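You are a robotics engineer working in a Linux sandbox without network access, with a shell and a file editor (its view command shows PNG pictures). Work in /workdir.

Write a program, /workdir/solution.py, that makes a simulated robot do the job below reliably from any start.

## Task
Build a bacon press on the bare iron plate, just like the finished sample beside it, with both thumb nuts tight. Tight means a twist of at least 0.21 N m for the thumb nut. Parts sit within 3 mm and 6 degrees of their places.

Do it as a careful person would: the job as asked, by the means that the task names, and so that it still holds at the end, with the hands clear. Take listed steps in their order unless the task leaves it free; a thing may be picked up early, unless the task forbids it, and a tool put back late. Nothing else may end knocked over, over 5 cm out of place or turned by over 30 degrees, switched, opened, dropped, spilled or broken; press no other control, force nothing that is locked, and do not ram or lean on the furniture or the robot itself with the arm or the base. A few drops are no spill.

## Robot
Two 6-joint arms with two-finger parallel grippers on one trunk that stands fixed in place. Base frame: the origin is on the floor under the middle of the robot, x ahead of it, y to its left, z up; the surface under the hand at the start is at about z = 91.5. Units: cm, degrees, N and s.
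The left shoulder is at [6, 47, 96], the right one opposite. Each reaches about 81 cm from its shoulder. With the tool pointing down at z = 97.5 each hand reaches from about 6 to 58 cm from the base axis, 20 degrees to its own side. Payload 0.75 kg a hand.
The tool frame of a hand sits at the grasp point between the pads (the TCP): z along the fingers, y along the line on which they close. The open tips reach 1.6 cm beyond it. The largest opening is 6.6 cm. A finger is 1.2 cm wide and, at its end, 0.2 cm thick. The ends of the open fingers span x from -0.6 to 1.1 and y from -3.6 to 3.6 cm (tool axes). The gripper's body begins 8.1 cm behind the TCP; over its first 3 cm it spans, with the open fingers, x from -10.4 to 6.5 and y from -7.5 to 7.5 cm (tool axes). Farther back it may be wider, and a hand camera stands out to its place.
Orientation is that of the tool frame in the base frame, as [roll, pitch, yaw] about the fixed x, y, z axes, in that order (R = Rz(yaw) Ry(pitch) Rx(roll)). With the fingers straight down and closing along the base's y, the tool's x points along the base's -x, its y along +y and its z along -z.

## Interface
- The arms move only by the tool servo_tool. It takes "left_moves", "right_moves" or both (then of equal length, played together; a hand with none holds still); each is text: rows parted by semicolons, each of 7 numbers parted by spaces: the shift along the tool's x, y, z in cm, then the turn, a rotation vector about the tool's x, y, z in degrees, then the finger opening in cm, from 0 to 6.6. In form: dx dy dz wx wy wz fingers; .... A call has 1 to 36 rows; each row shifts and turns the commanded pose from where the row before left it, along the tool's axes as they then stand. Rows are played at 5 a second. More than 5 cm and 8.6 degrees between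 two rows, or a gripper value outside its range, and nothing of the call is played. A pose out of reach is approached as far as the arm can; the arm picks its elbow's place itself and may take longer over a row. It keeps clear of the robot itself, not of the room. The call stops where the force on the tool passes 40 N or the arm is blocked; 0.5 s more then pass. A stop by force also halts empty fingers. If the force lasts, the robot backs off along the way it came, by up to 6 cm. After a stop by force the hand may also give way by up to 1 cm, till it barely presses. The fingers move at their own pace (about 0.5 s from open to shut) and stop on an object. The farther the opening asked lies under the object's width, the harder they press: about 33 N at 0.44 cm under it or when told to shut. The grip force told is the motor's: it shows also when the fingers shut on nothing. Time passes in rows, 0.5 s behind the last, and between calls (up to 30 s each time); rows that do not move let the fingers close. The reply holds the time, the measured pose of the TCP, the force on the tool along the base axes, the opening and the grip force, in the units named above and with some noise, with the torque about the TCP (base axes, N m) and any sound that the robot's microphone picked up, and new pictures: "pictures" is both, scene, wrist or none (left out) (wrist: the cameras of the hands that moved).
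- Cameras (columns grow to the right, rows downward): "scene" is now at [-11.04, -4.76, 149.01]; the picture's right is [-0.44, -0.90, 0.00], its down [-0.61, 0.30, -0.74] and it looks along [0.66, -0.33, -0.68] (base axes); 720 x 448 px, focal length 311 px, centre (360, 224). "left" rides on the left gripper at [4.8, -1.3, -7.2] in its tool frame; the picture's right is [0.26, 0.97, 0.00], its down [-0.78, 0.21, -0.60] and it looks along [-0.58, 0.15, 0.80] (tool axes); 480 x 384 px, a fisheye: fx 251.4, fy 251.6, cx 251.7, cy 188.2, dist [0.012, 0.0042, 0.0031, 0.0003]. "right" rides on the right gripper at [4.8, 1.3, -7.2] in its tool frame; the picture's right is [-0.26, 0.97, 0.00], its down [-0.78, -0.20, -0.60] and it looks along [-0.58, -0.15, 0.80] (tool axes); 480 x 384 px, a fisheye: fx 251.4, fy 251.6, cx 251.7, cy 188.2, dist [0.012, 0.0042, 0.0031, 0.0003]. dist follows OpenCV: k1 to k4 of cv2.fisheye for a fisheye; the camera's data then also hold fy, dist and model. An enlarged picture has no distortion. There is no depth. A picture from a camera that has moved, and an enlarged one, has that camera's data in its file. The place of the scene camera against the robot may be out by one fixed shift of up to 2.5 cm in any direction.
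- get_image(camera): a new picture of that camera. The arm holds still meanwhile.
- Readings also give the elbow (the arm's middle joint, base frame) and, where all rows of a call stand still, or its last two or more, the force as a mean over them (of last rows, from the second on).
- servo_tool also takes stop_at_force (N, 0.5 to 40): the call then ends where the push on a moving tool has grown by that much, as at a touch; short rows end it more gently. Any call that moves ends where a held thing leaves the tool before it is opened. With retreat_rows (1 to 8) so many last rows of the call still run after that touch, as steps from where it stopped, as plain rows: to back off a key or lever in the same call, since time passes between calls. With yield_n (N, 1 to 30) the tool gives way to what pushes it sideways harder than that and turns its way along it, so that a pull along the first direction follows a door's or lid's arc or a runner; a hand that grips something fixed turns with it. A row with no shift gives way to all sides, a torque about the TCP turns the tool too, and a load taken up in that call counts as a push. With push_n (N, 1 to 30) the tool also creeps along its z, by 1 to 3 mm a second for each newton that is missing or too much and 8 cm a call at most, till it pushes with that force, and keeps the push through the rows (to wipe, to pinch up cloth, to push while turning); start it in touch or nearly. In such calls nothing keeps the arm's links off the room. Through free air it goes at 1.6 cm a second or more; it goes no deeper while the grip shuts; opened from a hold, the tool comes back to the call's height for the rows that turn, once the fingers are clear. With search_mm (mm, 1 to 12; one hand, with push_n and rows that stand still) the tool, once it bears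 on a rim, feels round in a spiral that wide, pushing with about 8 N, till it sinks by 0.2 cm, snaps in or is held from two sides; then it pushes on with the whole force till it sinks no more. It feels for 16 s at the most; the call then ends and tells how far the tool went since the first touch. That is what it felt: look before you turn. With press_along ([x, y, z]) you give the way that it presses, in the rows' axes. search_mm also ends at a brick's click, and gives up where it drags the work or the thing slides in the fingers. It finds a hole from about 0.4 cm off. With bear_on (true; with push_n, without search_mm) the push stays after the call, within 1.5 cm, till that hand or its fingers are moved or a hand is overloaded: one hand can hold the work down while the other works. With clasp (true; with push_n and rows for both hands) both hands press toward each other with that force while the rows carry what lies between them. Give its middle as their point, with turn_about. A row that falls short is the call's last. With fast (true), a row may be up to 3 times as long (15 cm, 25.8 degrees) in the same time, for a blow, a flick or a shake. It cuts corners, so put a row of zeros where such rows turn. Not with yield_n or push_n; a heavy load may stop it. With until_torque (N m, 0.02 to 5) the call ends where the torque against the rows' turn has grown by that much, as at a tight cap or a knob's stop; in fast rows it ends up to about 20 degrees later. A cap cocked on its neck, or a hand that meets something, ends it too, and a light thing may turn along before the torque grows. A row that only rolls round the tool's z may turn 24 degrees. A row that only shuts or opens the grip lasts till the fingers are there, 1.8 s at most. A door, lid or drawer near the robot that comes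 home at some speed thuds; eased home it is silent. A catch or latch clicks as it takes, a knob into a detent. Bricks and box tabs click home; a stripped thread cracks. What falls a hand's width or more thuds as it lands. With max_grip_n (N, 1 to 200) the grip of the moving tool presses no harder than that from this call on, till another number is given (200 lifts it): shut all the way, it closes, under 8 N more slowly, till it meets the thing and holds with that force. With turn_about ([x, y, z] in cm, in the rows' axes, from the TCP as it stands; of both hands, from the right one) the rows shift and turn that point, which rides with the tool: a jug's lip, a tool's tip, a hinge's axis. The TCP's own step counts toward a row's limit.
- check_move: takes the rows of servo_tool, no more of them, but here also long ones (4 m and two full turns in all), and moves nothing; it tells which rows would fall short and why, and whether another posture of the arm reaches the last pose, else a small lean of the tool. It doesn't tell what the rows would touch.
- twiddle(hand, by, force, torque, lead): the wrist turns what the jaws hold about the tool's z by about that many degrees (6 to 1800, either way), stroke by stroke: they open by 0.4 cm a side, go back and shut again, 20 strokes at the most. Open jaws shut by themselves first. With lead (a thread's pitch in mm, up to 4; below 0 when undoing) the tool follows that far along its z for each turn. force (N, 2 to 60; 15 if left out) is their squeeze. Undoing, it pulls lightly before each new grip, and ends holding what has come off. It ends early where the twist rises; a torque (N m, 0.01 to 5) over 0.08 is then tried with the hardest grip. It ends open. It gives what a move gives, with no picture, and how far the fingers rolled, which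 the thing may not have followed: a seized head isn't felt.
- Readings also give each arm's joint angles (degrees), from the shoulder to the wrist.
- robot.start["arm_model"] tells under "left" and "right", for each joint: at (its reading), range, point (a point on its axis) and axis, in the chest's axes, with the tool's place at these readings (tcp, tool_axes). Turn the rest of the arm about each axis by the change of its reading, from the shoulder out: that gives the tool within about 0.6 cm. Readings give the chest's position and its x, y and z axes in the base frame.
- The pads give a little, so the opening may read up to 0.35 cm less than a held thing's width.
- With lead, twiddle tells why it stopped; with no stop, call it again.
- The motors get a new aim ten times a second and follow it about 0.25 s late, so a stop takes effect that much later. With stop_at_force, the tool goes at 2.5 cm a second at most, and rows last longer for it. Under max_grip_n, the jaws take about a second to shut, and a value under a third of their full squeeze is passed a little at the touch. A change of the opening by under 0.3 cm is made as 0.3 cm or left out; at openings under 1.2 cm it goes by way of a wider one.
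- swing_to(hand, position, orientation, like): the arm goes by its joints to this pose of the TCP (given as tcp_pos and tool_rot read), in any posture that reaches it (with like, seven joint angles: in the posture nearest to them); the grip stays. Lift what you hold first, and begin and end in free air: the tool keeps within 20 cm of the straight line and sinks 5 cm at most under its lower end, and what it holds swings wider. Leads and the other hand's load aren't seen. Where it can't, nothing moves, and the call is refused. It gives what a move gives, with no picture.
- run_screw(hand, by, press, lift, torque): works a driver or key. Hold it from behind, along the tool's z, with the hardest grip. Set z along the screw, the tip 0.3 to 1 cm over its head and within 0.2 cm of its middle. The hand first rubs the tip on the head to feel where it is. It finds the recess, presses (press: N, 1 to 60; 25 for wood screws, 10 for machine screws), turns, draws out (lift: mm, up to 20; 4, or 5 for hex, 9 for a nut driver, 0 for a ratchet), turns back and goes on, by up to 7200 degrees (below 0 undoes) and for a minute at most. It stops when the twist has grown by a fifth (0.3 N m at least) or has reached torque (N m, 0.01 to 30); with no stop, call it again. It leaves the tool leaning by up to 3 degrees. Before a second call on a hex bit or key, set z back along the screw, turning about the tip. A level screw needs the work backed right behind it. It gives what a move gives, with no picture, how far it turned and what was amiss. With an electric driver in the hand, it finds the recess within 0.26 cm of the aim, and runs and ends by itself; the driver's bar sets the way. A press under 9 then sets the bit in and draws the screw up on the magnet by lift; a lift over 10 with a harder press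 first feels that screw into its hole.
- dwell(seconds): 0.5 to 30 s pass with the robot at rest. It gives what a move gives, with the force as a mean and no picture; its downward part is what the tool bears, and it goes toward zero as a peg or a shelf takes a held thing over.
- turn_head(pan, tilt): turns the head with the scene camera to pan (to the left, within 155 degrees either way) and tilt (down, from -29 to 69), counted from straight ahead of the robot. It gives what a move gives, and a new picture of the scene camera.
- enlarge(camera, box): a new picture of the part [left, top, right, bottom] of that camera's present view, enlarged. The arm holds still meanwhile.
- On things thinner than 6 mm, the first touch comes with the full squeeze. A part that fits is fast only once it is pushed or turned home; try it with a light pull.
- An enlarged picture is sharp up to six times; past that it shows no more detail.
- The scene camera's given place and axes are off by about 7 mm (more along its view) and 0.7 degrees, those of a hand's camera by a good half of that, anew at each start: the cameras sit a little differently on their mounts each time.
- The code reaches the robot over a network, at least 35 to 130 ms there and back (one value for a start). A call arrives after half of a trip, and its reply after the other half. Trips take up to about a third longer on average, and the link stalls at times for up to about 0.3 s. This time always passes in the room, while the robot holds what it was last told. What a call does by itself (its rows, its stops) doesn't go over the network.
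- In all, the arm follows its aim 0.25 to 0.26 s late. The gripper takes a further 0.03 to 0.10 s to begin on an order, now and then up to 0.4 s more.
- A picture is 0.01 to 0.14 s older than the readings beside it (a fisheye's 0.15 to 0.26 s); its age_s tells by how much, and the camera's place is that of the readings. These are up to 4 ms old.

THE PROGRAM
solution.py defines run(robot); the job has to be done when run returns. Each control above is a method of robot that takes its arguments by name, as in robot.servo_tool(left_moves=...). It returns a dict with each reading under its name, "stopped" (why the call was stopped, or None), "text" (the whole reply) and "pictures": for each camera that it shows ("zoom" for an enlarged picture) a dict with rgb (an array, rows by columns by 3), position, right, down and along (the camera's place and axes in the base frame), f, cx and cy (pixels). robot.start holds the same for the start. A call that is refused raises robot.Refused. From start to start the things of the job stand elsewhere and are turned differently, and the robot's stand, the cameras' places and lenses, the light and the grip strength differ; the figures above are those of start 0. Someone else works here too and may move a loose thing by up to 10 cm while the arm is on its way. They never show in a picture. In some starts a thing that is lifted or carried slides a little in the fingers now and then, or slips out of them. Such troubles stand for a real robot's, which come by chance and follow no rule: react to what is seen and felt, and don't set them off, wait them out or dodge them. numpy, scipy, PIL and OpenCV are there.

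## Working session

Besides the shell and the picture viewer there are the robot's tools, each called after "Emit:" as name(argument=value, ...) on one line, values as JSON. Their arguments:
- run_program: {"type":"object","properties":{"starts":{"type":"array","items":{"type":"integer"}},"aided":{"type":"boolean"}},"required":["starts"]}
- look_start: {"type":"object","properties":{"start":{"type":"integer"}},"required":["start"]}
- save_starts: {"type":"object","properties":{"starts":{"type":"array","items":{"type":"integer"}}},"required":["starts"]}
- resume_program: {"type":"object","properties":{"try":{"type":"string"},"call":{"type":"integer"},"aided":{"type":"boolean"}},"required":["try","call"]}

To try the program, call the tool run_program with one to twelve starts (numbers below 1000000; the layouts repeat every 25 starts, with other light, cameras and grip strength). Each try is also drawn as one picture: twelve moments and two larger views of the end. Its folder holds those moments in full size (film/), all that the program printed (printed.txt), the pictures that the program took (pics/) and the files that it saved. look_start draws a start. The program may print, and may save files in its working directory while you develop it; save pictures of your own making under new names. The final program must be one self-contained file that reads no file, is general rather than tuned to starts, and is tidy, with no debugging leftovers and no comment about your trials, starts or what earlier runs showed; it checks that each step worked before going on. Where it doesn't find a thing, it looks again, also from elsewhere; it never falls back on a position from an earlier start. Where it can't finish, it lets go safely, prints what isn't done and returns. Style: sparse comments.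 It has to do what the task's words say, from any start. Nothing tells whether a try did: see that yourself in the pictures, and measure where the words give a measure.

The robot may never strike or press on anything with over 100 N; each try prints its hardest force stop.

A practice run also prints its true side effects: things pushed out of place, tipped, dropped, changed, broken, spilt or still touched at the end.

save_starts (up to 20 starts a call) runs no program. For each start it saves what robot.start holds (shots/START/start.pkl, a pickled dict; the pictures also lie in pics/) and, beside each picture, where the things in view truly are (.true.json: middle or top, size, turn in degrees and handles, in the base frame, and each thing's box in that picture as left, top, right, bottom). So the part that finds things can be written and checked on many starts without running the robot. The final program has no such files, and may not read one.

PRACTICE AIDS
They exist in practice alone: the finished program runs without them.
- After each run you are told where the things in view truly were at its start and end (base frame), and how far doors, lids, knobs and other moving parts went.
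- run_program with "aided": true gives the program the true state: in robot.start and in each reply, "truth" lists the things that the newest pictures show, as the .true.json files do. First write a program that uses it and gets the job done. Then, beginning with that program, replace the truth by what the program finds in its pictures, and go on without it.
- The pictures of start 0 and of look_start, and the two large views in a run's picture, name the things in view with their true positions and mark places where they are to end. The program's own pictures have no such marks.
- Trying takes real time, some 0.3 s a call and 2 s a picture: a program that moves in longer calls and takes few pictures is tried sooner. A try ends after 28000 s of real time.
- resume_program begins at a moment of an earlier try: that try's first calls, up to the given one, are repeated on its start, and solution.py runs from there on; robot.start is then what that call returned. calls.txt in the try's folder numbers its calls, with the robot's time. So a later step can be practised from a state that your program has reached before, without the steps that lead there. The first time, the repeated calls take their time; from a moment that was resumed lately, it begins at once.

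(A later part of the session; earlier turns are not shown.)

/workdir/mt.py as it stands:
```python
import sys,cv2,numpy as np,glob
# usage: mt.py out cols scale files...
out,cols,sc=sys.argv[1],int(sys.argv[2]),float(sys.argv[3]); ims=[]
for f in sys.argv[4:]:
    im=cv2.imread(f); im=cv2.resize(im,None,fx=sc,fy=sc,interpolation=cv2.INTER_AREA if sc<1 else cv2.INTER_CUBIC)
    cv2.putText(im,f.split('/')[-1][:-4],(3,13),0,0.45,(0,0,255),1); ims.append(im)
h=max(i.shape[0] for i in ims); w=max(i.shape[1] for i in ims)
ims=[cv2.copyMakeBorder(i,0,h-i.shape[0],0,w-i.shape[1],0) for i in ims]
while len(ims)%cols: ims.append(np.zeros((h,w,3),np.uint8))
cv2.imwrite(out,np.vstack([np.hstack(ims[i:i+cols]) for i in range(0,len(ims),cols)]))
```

```bash
cd /workdir; grep -v '^left_\|chest\|head pan\|elbow' runs/008_start0/printed.txt | cut -c1-250; python3 mt.py pics/m.png 4 0.68 runs/008_start0/pics/*zoom.png;  python3 mt.py pics/m2.png 3 1 runs/008_start0/see*.png
```

```text
r 1.5 to [ 27.56 -31.95 119.82] err [-0.01  0.02 -0.01] [-0.1 -0.   0.1] qe [ 0.11  0.03 -0.01 -0.09  0.04 -0.03] sg [0.   0.39 0.   0.   0.   0.  ] F [2.7 3.  5.4] w 6.6 0.0  2.1
r 3.5 to [ 34.05 -24.76 106.  ] err [ 0.1  -0.08  0.03] [-0.08  0.12 -0.06] qe [-0.2   0.15 -0.23  0.01  0.22 -0.14] sg [ 1.  1.  1.  1. -1. -1.] F [0.7 0.5 6.2] w 4.51 0.1  2.3
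r 5.1 to [ 34.05 -24.76  96.1 ] err [-0.13  0.14  0.12] [ 0.11 -0.14  0.11] qe [ 0.31 -0.21  0.03 -0.    0.01  0.2 ] sg [ 1.    1.    1.    0.13 -1.   -0.09] F [1.4 1.2 5.7] w 4.51 0.1  2.9
see nut [ 33.85 -24.9   91.5 ] [0. 0. 0.] score 0.00
   truth [('walnut grip', [47.5, -32.3, 92.5], -88.0, 0), ('thumb nut', [33.8, -9.4, 92.2], -110.0, 0), ('thumb nut', [33.1, -33.7, 92.2], -106.0, 0)]
r 6.5 to [ 34.06 -24.76  93.75] err [-0.05 -0.03  0.03] [-0.04  0.03  0.28] qe [ 0.02 -0.09  0.04 -0.01  0.1  -0.26] sg [-1.    1.    1.    0.05 -1.   -1.  ] F [0.9 1.3 6. ] w 4.51 0.2  2.1
r 7.5 to [ 34.06 -24.76  93.45] err [ 0.02  0.   -0.03] [-0.22  0.15 -0.  ] qe [ 0.03  0.21 -0.21 -0.08  0.26  0.06] sg [-0.6   1.    1.    0.09 -1.    1.  ] F [0.1 0.7 5. ] w 4.51 0.0  1.4
r 8.4 grip 0 at [ 34.1  -24.83  93.3 ] F [1.8 2.7 4.5] w 0.0 25.4 
r 9.4 to [ 34.1  -24.83  96.3 ] err [ 0.05  0.05 -0.02] [ 0.26 -0.21 -0.21] qe [-0.04 -0.06  0.12  0.08 -0.38  0.14] sg [ 0.35 -1.   -1.   -0.02  1.    0.58] F [-0.3  0.3 -7.7] w 0.0 25.9  1.7
see nut [ 34.2  -24.71  94.48] [-0.54  1.    0.06] score 0.02
   truth [('walnut grip', [47.5, -32.3, 92.5], -88.0, 0), ('thumb nut', [33.8, -9.4, 92.2], -110.0, 0), ('thumb nut', [33.1, -33.7, 92.2], -106.0, 0)]
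in hand [0.26 0.   1.93] [-0.07  0.03  1.8 ] [-0.54  1.    0.06]
r 11.2 to [ 34.16 -24.78 106.  ] err [-0.08 -0.23  0.11] [ 0.03 -0.1  -0.15] qe [-0.18 -0.46  0.34 -0.04  0.02 -0.03] sg [ 0.08 -1.   -1.   -0.07  1.   -0.02] F [ 0.2  1.  -8.1] w 0.0 25.2  2.1
r 12.8 to [ 43.22 -19.69 105.8 ] err [ 0.03  0.08 -0.24] [-0.21  0.12 -0.37] qe [ 0.1   0.28  0.03 -0.09 -0.08  0.46] sg [-1.    1.   -1.    0.02  1.   -1.  ] F [-15.1  -9.9  -8.3] w 0.0 25.4  3.2
see plate [ 43.84 -14.83  91.59] [0.06 0.05 0.13] score 0.58
   truth [('bacon press plate', [43.5, -14.9, 96.9], -96.0, 0)]
r 14.2 to [ 43.3  -19.63 104.59] err [ 0.1   0.02 -0.02] [-0.29  0.22  0.2 ] qe [-0.    0.5  -0.73 -0.1   0.58 -0.21] sg [-1.   -1.    1.    0.38 -1.   -1.  ] F [14.7 10.6  6.1] w 0.0 25.6  1.3
r 15.2 to [ 43.3  -19.63 104.59] err [ 0.09  0.05 -0.28] [-0.11  0.32 -0.08] qe [-0.06  0.46 -0.16  0.1   0.03  0.03] sg [-0.6 -1.   1.   1.  -1.   1. ] F [17.2 12.9  6. ] w 0.0 26.1  1.6
r 16.1 to [ 43.3  -19.63 104.59] err [-0.06  0.01 -0.14] [ 0.05  0.06 -0.06] qe [ 0.03 -0.12  0.46  0.07 -0.32  0.1 ] sg [ 1.   -1.    1.    0.36 -0.6   0.55] F [14.8  8.8  3.6] w 0.0 26.2  1.2
r 17.1 to [ 43.3  -19.63 104.59] err [0.03 0.06 0.2 ] [ 0.21 -0.2  -0.08] qe [ 0.02 -0.05 -0.3   0.05  0.07  0.11] sg [ 0.53  1.   -1.   -0.08  1.    0.04] F [-15.5 -10.1  -8.9] w 0.0 25.9  1.4
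r 18.2 to [ 43.3  -19.63 104.29] err [-0.01  0.02 -0.17] [ 0.01 -0.08 -0.03] qe [ 0.05 -0.09  0.46 -0.04 -0.45  0.08] sg [ 0.21  0.6   1.   -0.25 -1.   -0.3 ] F [6.5 4.7 6.5] w 0.0 26.1  1.9
r 19.2 to [ 43.3  -19.63 103.99] err [0.03 0.01 0.05] [ 0.01 -0.08 -0.03] qe [ 0.01  0.01 -0.12 -0.04  0.03  0.03] sg [-1.    0.41  1.    0.   -1.   -0.41] F [10.1  8.7 13.4] w 0.0 26.2  1.2
r 20.1 to [ 43.3  -19.63 103.69] err [ 0.01 -0.    0.36] [ 0.25 -0.28  0.09] qe [-0.02 -0.24 -0.32  0.03  0.19 -0.11] sg [-0.6  -1.    1.    0.15 -1.   -0.34] F [12.4 10.4  7.1] w 0.0 25.3  2.2
r 21.1 to [ 43.3  -19.63 103.39] err [ 0.02 -0.    0.65] [ 0.46 -0.63  0.01] qe [-0.01 -0.5  -0.47 -0.    0.19 -0.03] sg [-0.27  1.    1.   -0.04 -1.    0.12] F [ 5.   3.  19.4] w 0.0 25.9  2.2
   truth [('walnut grip', [47.5, -32.3, 92.5], -88.0, 0), ('thumb nut', [33.8, -9.4, 92.2], -110.0, 0), ('thumb nut', [33.1, -33.7, 92.2], -106.0, 0)]
   truth [('bacon press plate', [43.5, -14.9, 96.9], -96.0, 0)]
clock: 23.3
right_tcp_pos: [43.07, -19.7, 104.06]
right_tool_rot: [177.6, -0.5, -149.6]
right_force: [-13.5, -8.6, -3.5]
right_mean force: [-9.92, -6.02, -0.1]
right_ft_torque: [0.14, -0.3, -0.01]
right_gripper_width: 0.0
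right_grasp_force: 26.1
right_joint angles: [35.3, 20.8, 0.0, 65.3, 2.5, 94.3, 5.0]
fingers rolled: 0.0
strokes: 0
stopped: the jaws are shut, and hold nothing 4.209243297576904
   truth [('walnut grip', [47.5, -32.3, 92.5], -88.0, 0), ('thumb nut', [33.8, -9.4, 92.2], -110.0, 0), ('thumb nut', [33.1, -33.7, 92.2], -106.0, 0)]
   truth [('bacon press plate', [43.5, -14.9, 96.9], -96.0, 0)]
clock: 25.5
right_tcp_pos: [43.08, -19.7, 104.06]
right_tool_rot: [177.6, -0.5, -149.6]
right_force: [-10.5, -6.0, -2.4]
right_mean force: [-11.53, -6.9, -2.34]
right_ft_torque: [0.15, -0.26, 0.0]
right_gripper_width: 0.0
right_grasp_force: 26.3
right_joint angles: [35.3, 20.8, 0.0, 65.2, 2.5, 94.3, 5.0]
fingers rolled: 0.0
strokes: 0
stopped: the jaws are shut, and hold nothing 4.571170091629028
   truth [('walnut grip', [47.5, -32.3, 92.5], -88.0, 0), ('thumb nut', [33.8, -9.4, 92.2], -110.0, 0), ('thumb nut', [33.1, -33.7, 92.2], -106.0, 0)]
   truth [('bacon press plate', [43.5, -14.9, 96.9], -96.0, 0)]
r 26.8 to [ 43.31 -19.64 108.05] err [ 0.07 -0.04 -0.34] [-0.24  0.1  -0.14] qe [-0.03  0.1   0.51 -0.14 -0.39  0.08] sg [ 0.22  1.   -1.    0.11  1.   -0.  ] F [-15.9 -12.2  -9.1] w 4.51 0.0  1.8
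r 27.8 to [ 43.38 -19.68 107.71] err [0.02 0.   0.01] [-0.  0. -0.] qe [-0.01  0.05 -0.1   0.    0.05 -0.01] sg [ 0.26  0.58 -0.6   0.6   0.6  -0.24] F [-6.1 -4.  -3.7] w 4.51 0.0  1.6
r 29.2 to [ 39.85 -27.56 106.  ] err [-0.21 -0.21 -0.11] [-0.19  0.1  -0.21] qe [-0.05 -0.44  0.77 -0.11 -0.15  0.15] sg [-1.   -1.    1.    0.13 -1.   -1.  ] F [13.7  8.1  5.6] w 4.51 0.1  1.8
r 30.6 to [ 39.85 -27.56  98.  ] err [ 0.18 -0.12 -0.16] [-0.01 -0.26  0.13] qe [-0.21  0.11  0.18 -0.14 -0.5  -0.31] sg [ 1.  1.  1.  1. -1. -1.] F [2.  0.5 6.1] w 4.51 0.1  2.3
see spacer [ 39.66 -27.75  91.53] [0.16 0.28 0.11] score 0.58
   truth [('steel spacer', [40.0, -38.7, 93.2], 83.0, 0), ('steel spacer', [39.4, -27.7, 93.2], -180.0, 0)]
r 32.0 to [ 39.87 -27.6   95.3 ] err [ 0.1  -0.08 -0.02] [-0.15 -0.12 -0.09] qe [-0.08  0.08 -0.08 -0.2  -0.03  0.08] sg [ 1.  1.  1.  1. -1.  1.] F [1.6 0.7 5.7] w 4.51 0.0  1.7
r 33.0 to [ 39.87 -27.6   95.  ] err [ 0.06 -0.08  0.03] [-0.19 -0.03 -0.08] qe [-0.05  0.05 -0.14 -0.19  0.15  0.09] sg [ 1.    1.    1.    1.   -1.    0.46] F [ 2.3 -0.5  6.1] w 4.51 0.1  1.2
r 33.9 grip 0 at [ 39.9  -27.6   94.96] F [3.7 1.6 8.9] w 1.78 33.3 
r 34.9 to [ 39.9  -27.6   97.96] err [ 0.08 -0.03  0.01] [0.02 0.03 0.18] qe [-0.11  0.11 -0.16  0.03  0.07 -0.3 ] sg [ 0.6  -1.   -1.    0.2   1.   -0.12] F [-1.2  0.6 -8.7] w 1.78 33.0  2.5
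see spacer [ 39.74 -27.74  94.59] [-0.04  0.09  0.46] score 0.58
   truth [('steel spacer', [40.0, -38.7, 93.2], 83.0, 0), ('steel spacer', [39.5, -27.7, 96.2], -179.0, 0)]
in hand [0.25 0.   3.53] [0.26 0.04 3.38] [-0.04  0.09  0.46]
r 36.8 to [ 39.98 -27.63 108.  ] err [ 0.02 -0.05 -0.12] [ 0.08 -0.05 -0.07] qe [-0.09 -0.09  0.35  0.05 -0.34 -0.02] sg [ 0.13  1.   -1.   -0.    1.    0.13] F [-10.9  -7.   -8.3] w 1.78 33.0  3.7
r 39.0 to [ 44.55 -10.   107.48] err [-0.88 -1.02 -1.01] [-0.27  0.08  0.38] qe [   -0.08 -2168.23  4336.83    -0.16 -2168.36    -0.53] sg [ 1.    1.   -1.   -0.01  1.    1.  ] F [-13.4 -13.6  -8.3] w 1.78 33.1  5.5
see plate [ 43.78 -14.93  91.57] [-0.2  -0.34  0.02] score 0.67
   truth [('bacon press plate', [43.5, -14.9, 96.9], -96.0, 0)]
Traceback (most recent call last):
  File "solution.py", line 21, in run
    d=np.array([0.15,-0.13,0]); A.fine(over(G,-4.75,11.2,d),R); zoom(robot,apply(P,[-4.75,0,12]),35)
                                ~~~~~~^^^^^^^^^^^^^^^^^^^^^^^^
  File "/workdir/lib1.py", line 54, in fine
    r=s.go(p,R,**k)
  File "/workdir/lib1.py", line 46, in go
    r=s.play(Q+[Q[-1]]*hold,**k)
  File "/workdir/lib1.py", line 33, in play
    r=s.robot.servo_tool(**{s.side+'_moves':';'.join(' '.join('%.4f'%v for v in x) for x in rows)},**k)
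  File "/workdir/lib0.py", line 11, in f
    t=time.time(); r=getattr(s.r,n)(**k); r['_t']=time.time()-t; s.log.append((n,k,r)); return r
                     ~~~~~~~~~~~~~~^^^^^
Refused: row 1 steps farther than a row can; nothing moved
```

View /workdir/pics/m.png

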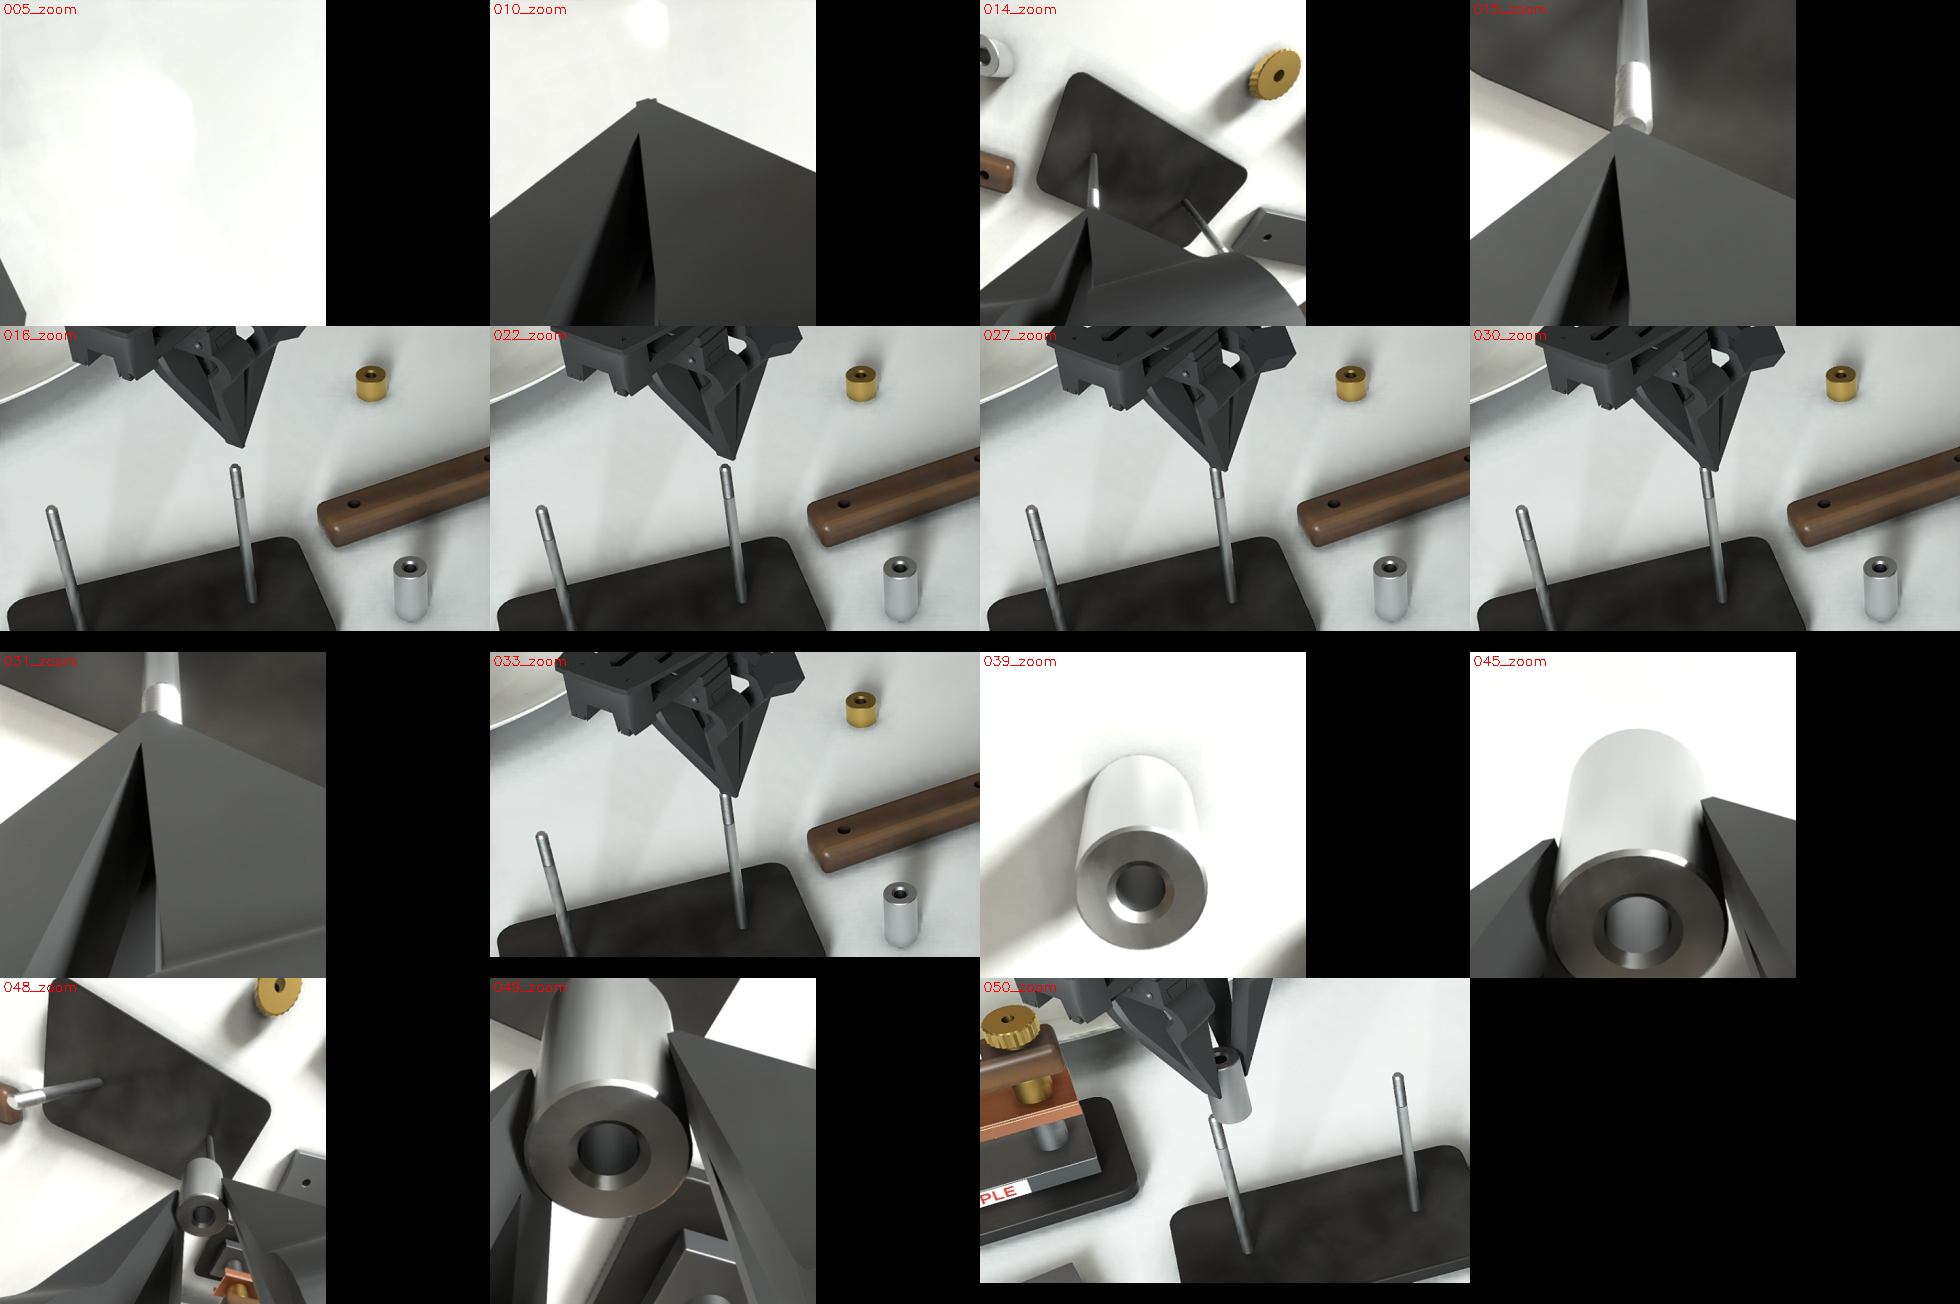

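```bash
cd /workdir && ls -la && ls src runs && cat src/a_geom.py src/b_vision.py
```

```text
total 16284
drwxr-xr-x  8 agent agent     4096 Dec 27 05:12 .
drwxr-xr-x 22 root  root      4096 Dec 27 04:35 ..
drwxr-xr-x  2 agent agent     4096 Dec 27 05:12 __pycache__
-rw-r--r--  1 agent agent      779 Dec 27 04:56 an1.py
-rw-r--r--  1 agent agent 16575618 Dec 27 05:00 an2.pkl
-rw-r--r--  1 agent agent     3194 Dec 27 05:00 an2.py
-rw-r--r--  1 agent agent     1958 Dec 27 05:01 an3.py
-rw-r--r--  1 agent agent      819 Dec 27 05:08 an4.py
-rw-r--r--  1 agent agent     1112 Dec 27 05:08 an5.py
-rw-r--r--  1 agent agent      920 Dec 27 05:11 dev.py
-rw-r--r--  1 agent agent     1098 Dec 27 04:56 kin.py
-rw-r--r--  1 agent agent     2398 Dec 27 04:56 lib0.py
-rw-r--r--  1 agent agent     4052 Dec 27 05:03 lib1.py
-rw-r--r--  1 agent agent     1403 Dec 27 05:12 lib2.py
-rw-r--r--  1 agent agent      341 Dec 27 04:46 mont.py
-rw-r--r--  1 agent agent      644 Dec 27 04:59 mt.py
drwxr-xr-x  2 agent agent     4096 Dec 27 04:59 pics
drwxr-xr-x  8 agent agent     4096 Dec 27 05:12 runs
drwxr-xr-x 27 agent agent     4096 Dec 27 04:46 shots
-rw-r--r--  1 agent agent     1800 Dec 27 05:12 solution.py
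drwxr-xr-x  2 agent agent     4096 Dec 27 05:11 src
drwxr-xr-x  3 agent agent     4096 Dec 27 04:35 start0
-rw-r--r--  1 agent agent      760 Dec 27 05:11 t1.py
-rw-r--r--  1 agent agent      714 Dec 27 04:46 tab.py
-rw-r--r--  1 agent agent      874 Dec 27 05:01 top.py
runs:
002_start1
004_start0
005_start0
006_start0
007_start0
008_start0

src:
a_geom.py
b_vision.py
"""Builds the bacon press with a self-calibrating two-arm robot. Units: cm and radians."""
import cv2
import numpy as np
from scipy.spatial.transform import Rotation

DEG = np.pi / 180
TABLE = 91.5
UP = np.array([0.0, 0.0, 1.0])


class Setback(Exception):
    """A step went wrong and may be tried again."""


class Hopeless(Exception):
    """The job cannot be finished."""


# ---------------------------------------------------------------- geometry

def rot(v):
    return cv2.Rodrigues(np.asarray(v, float))[0]


def unrot(R):
    w = np.array([R[2, 1] - R[1, 2], R[0, 2] - R[2, 0], R[1, 0] - R[0, 1]]) / 2
    s, c = np.linalg.norm(w), (np.trace(R) - 1) / 2
    if c < -0.9:
        return Rotation.from_matrix(R).as_rotvec()
    return w if s < 1e-9 else w * np.arctan2(s, c) / s


def pose(p=(0, 0, 0), R=None):
    T = np.eye(4)
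    T[:3, 3] = p
    if R is not None:
        T[:3, :3] = R
    return T


def inv(T):
    return pose(-T[:3, :3].T @ T[:3, 3], T[:3, :3].T)


def step(twist):
    return pose(twist[:3], rot(twist[3:]))


def between(A, B):
    """The twist, in A's axes, that leads from pose A to pose B."""
    D = inv(A) @ B
    return np.r_[D[:3, 3], unrot(D[:3, :3])]


def apply(T, X):
    return np.asarray(X) @ T[:3, :3].T + T[:3, 3]


def flat(xy, yaw=0.0, z=TABLE):
    return pose((xy[0], xy[1], z), rot(UP * yaw))


def shifted(T, d):
    return pose(T[:3, 3] + d, T[:3, :3])


def yaw_of(T):
    return np.arctan2(T[1, 0], T[0, 0])


def heading(v):
    return np.arctan2(v[1], v[0])


def unit(a):
    return np.array([np.cos(a), np.sin(a)])


def wrap(a, period=2 * np.pi):
    return (a + period / 2) % period - period / 2


def facing(yaw, lean=0.0):
    """Tool axes: fingers down, the hand camera looking along yaw, fingers leaning that way."""
    return rot(UP * yaw) @ rot([0, -lean, 0]) @ np.diag([-1.0, 1.0, -1.0])


# ---------------------------------------------------------------- shapes

def ring(r, z, x=0.0, n=32):
    a = np.linspace(0, 2 * np.pi, n + 1)
    return np.c_[x + r * np.cos(a), r * np.sin(a), np.full(n + 1, z)]


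def outline(length, width, z, r=0.0):
    points = []
    for k, (sx, sy) in enumerate(((1, 1), (-1, 1), (-1, -1), (1, -1))):
        for a in np.linspace(0, np.pi / 2, 6 if r else 1) + k * np.pi / 2:
            points.append([sx * (length / 2 - r) + r * np.cos(a), sy * (width / 2 - r) + r * np.sin(a), z])
    return np.array(points + points[:1])


class Shape:
    """Convex solids that give silhouettes, and lines drawn on the upper side."""

    def __init__(self, size, solids, lines=(), is_round=False):
        self.length, self.width, self.height = size
        self.solids = [np.vstack(s) for s in solids]
        self.lines = list(lines)
        self.round = is_round


STUD_X, STUD_TOP, SLAB = 4.75, 10.9, 1.2


def bar(width, height, edge=0.0):
    holes = [ring(0.39, height, x) for x in (-STUD_X, STUD_X)]
    if not edge:
        top = outline(13.5, width, height)
        return Shape((13.5, width, height), [[outline(13.5, width, 0), top]], holes + [top])
    layers = []
    for a in np.linspace(0, np.pi / 2, 5):
        cut, drop = edge * (1 - np.cos(a)), edge * (1 - np.sin(a))
        layers += [outline(13.5 - 2 * cut, width - 2 * cut, z, edge - cut + 0.01) for z in (drop, height - drop)]
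    return Shape((13.5, width, height), [layers], holes)


def sleeve(r, height):
    layers = [ring(r - 0.05, 0), ring(r, 0.05), ring(r, height - 0.05), ring(r - 0.05, height)]
    lines = [ring(0.48, height), ring(0.38, height - 0.1), ring(r - 0.05, height)]
    return Shape((2 * r, 2 * r, height), [layers], lines, True)


def plate(bare_from=SLAB):
    """The iron plate, with the studs showing above the given height."""
    slab = [outline(17, 9.5, 0, 1.2), outline(17, 9.5, SLAB - 0.1, 1.2), outline(16.8, 9.3, SLAB, 1.1)]
    studs = [[ring(0.3, bare_from, x, 16), ring(0.31, STUD_TOP - 0.12, x, 16), ring(0.2, STUD_TOP, x, 16)]
             for x in (-STUD_X, STUD_X) if bare_from < STUD_TOP - 0.5]
    return Shape((17, 9.5, SLAB), [slab] + studs)


SHAPES = {
    'plate': plate(), 'weight': bar(5.2, 1.2), 'shield': bar(3.6, 1.0), 'grip': bar(2.8, 2.0, 0.5),
    'spacer': sleeve(0.95, 3.4), 'ferrule': sleeve(1.05, 1.6),
    'nut': Shape((2.8, 2.8, 1.5), [[ring(1.35, 0.5), ring(1.35, 1.42), ring(1.3, 1.5)]],
                 [ring(0.34, 1.5), ring(1.3, 1.5)], True),
}


# ---------------------------------------------------------------- pictures

class View:
    """A picture, with the edges in it and the state of its camera when it was taken."""

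    def __init__(self, picture, eye, q=None, opening=None):
        self.eye, self.q, self.opening = eye, q, opening
        self.rgb = picture['rgb']
        self.f, self.centre = picture['f'], np.array([picture['cx'], picture['cy']]) - 0.5
        self.dist = picture.get('dist')
        self.size = np.array(self.rgb.shape[1::-1])
        self.tone = cv2.GaussianBlur(16 * np.sqrt(self.rgb.astype(np.float32) + 8), (0, 0), 0.7)
        self.maps = {}

    def pixels(self, X):
        if self.dist is None:
            return self.centre + self.f * X[..., :2] / np.maximum(X[..., 2:], 0.3)
        r = np.linalg.norm(X[..., :2], axis=-1, keepdims=True) + 1e-9
        a = np.arctan2(r, X[..., 2:])
        return self.centre + self.f * X[..., :2] / r * a * np.polyval(np.r_[self.dist[::-1], 1], a * a)

    def rays(self, U):
        return np.c_[(np.atleast_2d(U) - self.centre) / self.f, np.ones(len(np.atleast_2d(U)))]

    def inside(self, U, margin=3):
        return np.all((U > margin) & (U < self.size - 1 - margin), axis=-1)

    def sample(self, image, U):
        U = U.astype(np.float32)
        return cv2.remap(image, U[..., 0], U[..., 1], cv2.INTER_LINEAR, borderMode=cv2.BORDER_REPLICATE)

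    def edge_maps(self, spread):
        """Edge strength in 8 directions, widened to the given number of pixels."""
        if spread not in self.maps:
            gx, gy = (cv2.Sobel(self.tone, -1, *d, scale=1 / 8) for d in ((1, 0), (0, 1)))
            g = np.sqrt((gx ** 2 + gy ** 2).mean(2))
            sharp = np.maximum(g - 0.7 * cv2.GaussianBlur(g, (0, 0), 3), 0)
            angle = np.arctan2(2 * (gx * gy).sum(2), (gx ** 2 - gy ** 2).sum(2)) / 2
            maps = [sharp / (sharp + 1.5) * np.cos(angle - k * np.pi / 8) ** 8 for k in range(8)]
            maps = [cv2.dilate(m.astype(np.float32), np.ones((spread, spread))) for m in maps]
            self.maps[spread] = np.array([cv2.GaussianBlur(m, (0, 0), 0.3 * spread + 0.3) for m in maps])
        return self.maps[spread]

    def cover(self, solids, grow=3):
        """Mask of what convex solids (in camera axes) hide."""
        mask = np.zeros(self.rgb.shape[:2], np.uint8)
        for X in solids:
            X = X[X[:, 2] > 0.3]
            if len(X) > 2:
                hull = cv2.convexHull(np.clip(self.pixels(X), -2e4, 2e4).astype(np.int32))
                cv2.fillConvexPoly(mask, hull, 1)
        return cv2.dilate(mask, np.ones((2 * grow + 1,) * 2)) > 0


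def silhouette(solid, T):
    X = apply(T, solid)
    d = X.mean(0) / np.linalg.norm(X.mean(0))
    a = np.cross(d, [0, 1, 0])
    plane = np.c_[X @ a, X @ np.cross(d, a)] / np.maximum(X @ d, 0.1)[:, None]
    order = cv2.convexHull((plane * 1000).astype(np.float32), returnPoints=False).ravel()
    return solid[np.r_[order, order[0]]]


def contour(view, shape, T, hidden=None, count=240):
    """Points on the edges that the view should show, with their pixels, normals and motion per twist."""
    lines = [silhouette(s, T) for s in shape.solids]
    if inv(T)[2, 3] > shape.height or not shape.solids:
        lines += shape.lines
    A, B = np.vstack([c[:-1] for c in lines]), np.vstack([c[1:] for c in lines])
    ends = [np.clip(view.pixels(apply(T, X)), -view.size, 2 * view.size) for X in (A, B)]
    run = np.r_[0, np.cumsum(np.linalg.norm(ends[1] - ends[0], axis=1) + 1e-9)]
    gap = max(2.0, run[-1] / count)
    at = np.arange(gap / 2, run[-1], gap)
    i = np.searchsorted(run, at) - 1
    along = B[i] - A[i]
    X = A[i] + along * ((at - run[i]) / (run[i + 1] - run[i]))[:, None]
    U = view.pixels(apply(T, X))
    t = view.pixels(apply(T, X + 0.01 * along)) - U
    N = np.c_[t[:, 1], -t[:, 0]] / (np.linalg.norm(t, axis=1, keepdims=True) + 1e-12)
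    ok = view.inside(U) & (apply(T, X)[:, 2] > 1)
    if hidden is not None:
        ok[ok] = ~hidden[U[ok, 1].astype(int), U[ok, 0].astype(int)]
    X, U, N = X[ok], U[ok], N[ok]
    J = np.stack([view.pixels(apply(T @ step(e), X)) - U for e in 1e-4 * np.eye(6)], -1) / 1e-4
    return U, N, J, ok.mean() if len(ok) else 0.0


def root(cov):
    value, vector = np.linalg.eigh(cov)
    return vector * np.sqrt(np.maximum(value, 0))


def rough_match(view, U, N, J, L):
    """Grid search along the three most uncertain ways in which the contour can move."""
    _, size, ways = np.linalg.svd(np.einsum('ni,nij->nj', N, J) @ L / np.sqrt(len(U) / 2), full_matrices=False)
    size, ways = size[:3], ways[:3]
    if size[0] < 1.2:
        return np.zeros(6), 2.0
    spread = 3
    while np.prod(2 * np.ceil(3 * size / spread) + 1) > 15000:
        spread += 2
    axes = [np.arange(-int(3 * s / spread + 0.5), int(3 * s / spread + 0.5) + 1) * spread / max(s, 1e-6) for s in size]
    Z = np.stack(np.meshgrid(*axes), -1).reshape(-1, 3)
    Z = Z[(Z ** 2).sum(1) < 11]
    some = slice(None, None, max(1, len(U) // 110))
    V = U[some] + np.einsum('nij,kj->kni', J[some] @ L @ ways.T, Z)
    V = np.clip(V + 0.5, 0, view.size - 1).astype(int)
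    bins = np.round(np.arctan2(N[some, 1], N[some, 0]) / (np.pi / 8)).astype(int) % 8
    score = view.edge_maps(spread)[bins, V[..., 1], V[..., 0]].mean(1) - 0.004 * (Z ** 2).sum(1)
    return L @ ways.T @ Z[score.argmax()], float(spread)


def edge_peaks(view, U, N, reach):
    """Offsets and strengths of the edges that cross each normal."""
    offsets = np.arange(-reach - 1, reach + 1.1, 0.5)
    line = U[:, None] + offsets[:, None] * N[:, None]
    side = np.c_[-N[:, 1], N[:, 0]][:, None]
    left, middle, right = (view.sample(view.tone, line + k * side) for k in (-1.0, 0.0, 1.0))
    tone = (left + middle + right) / 3
    g = np.sqrt(((tone[:, 2:] - tone[:, :-2]) ** 2).mean(2))
    across = np.sqrt(((right - left)[:, 2:-2] ** 2).mean(2)) / 2
    a, b, c = g[:, :-2], g[:, 1:-1], g[:, 2:]
    peak = (b > a) & (b >= c) & (across < 0.6 * b + 0.3)
    place = offsets[2:-2] + 0.25 * (a - c) / np.minimum(a - 2 * b + c, -1e-6)
    b = np.maximum(b - 0.8, 0)
    return np.where(peak, place, 0), np.where(peak, b / (b + 3), 0)


class Sighting:
    """A shape fitted to a view: its pose T there, and the evidence as a quadratic (H, g) about T."""

    def __init__(self, view, shape, T0, cov, hidden=None):
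        self.T, self.score, self.seen = T0, 0.0, 0.0
        self.H, self.g = np.zeros((6, 6)), np.zeros(6)
        L = root(cov)
        U, N, J, _ = contour(view, shape, T0, hidden)
        if len(U) < 20:
            return
        twist, width = rough_match(view, U, N, J, L)
        for width in (1.5 * width, max(0.6 * width, 1.5), 1.0):
            T = T0 @ step(twist)
            U, N, J, self.seen = contour(view, shape, T, hidden)
            if len(U) < 20:
                return
            place, strength = edge_peaks(view, U, N, np.ceil(2.5 * width))
            A, move, n = np.einsum('ni,nij->nj', N, J), np.zeros(6), np.arange(len(U))
            for w in width * np.array([1.0, 0.85, 0.7, 0.6]):
                fit = strength * np.exp(-0.5 * ((place - (A @ move)[:, None]) / w) ** 2)
                best = fit.argmax(1)
                weight = fit[n, best] * min(1.0, 60 / len(U)) / (0.7 * w) ** 2
                H, g = A.T @ (A * weight[:, None]), A.T @ (weight * place[n, best])
                z = np.linalg.solve(np.eye(6) + L.T @ H @ L, L.T @ (g + H @ twist))
                move = L @ z - twist
            twist = twist + move
        self.T, self.H, self.g = T0 @ step(twist), H, g - H @ move
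        self.score = float((strength * np.exp(-0.5 * (place - (A @ move)[:, None]) ** 2)).max(1).mean())
        self.points = U + N * (A @ move)[:, None], fit[n, best]
```

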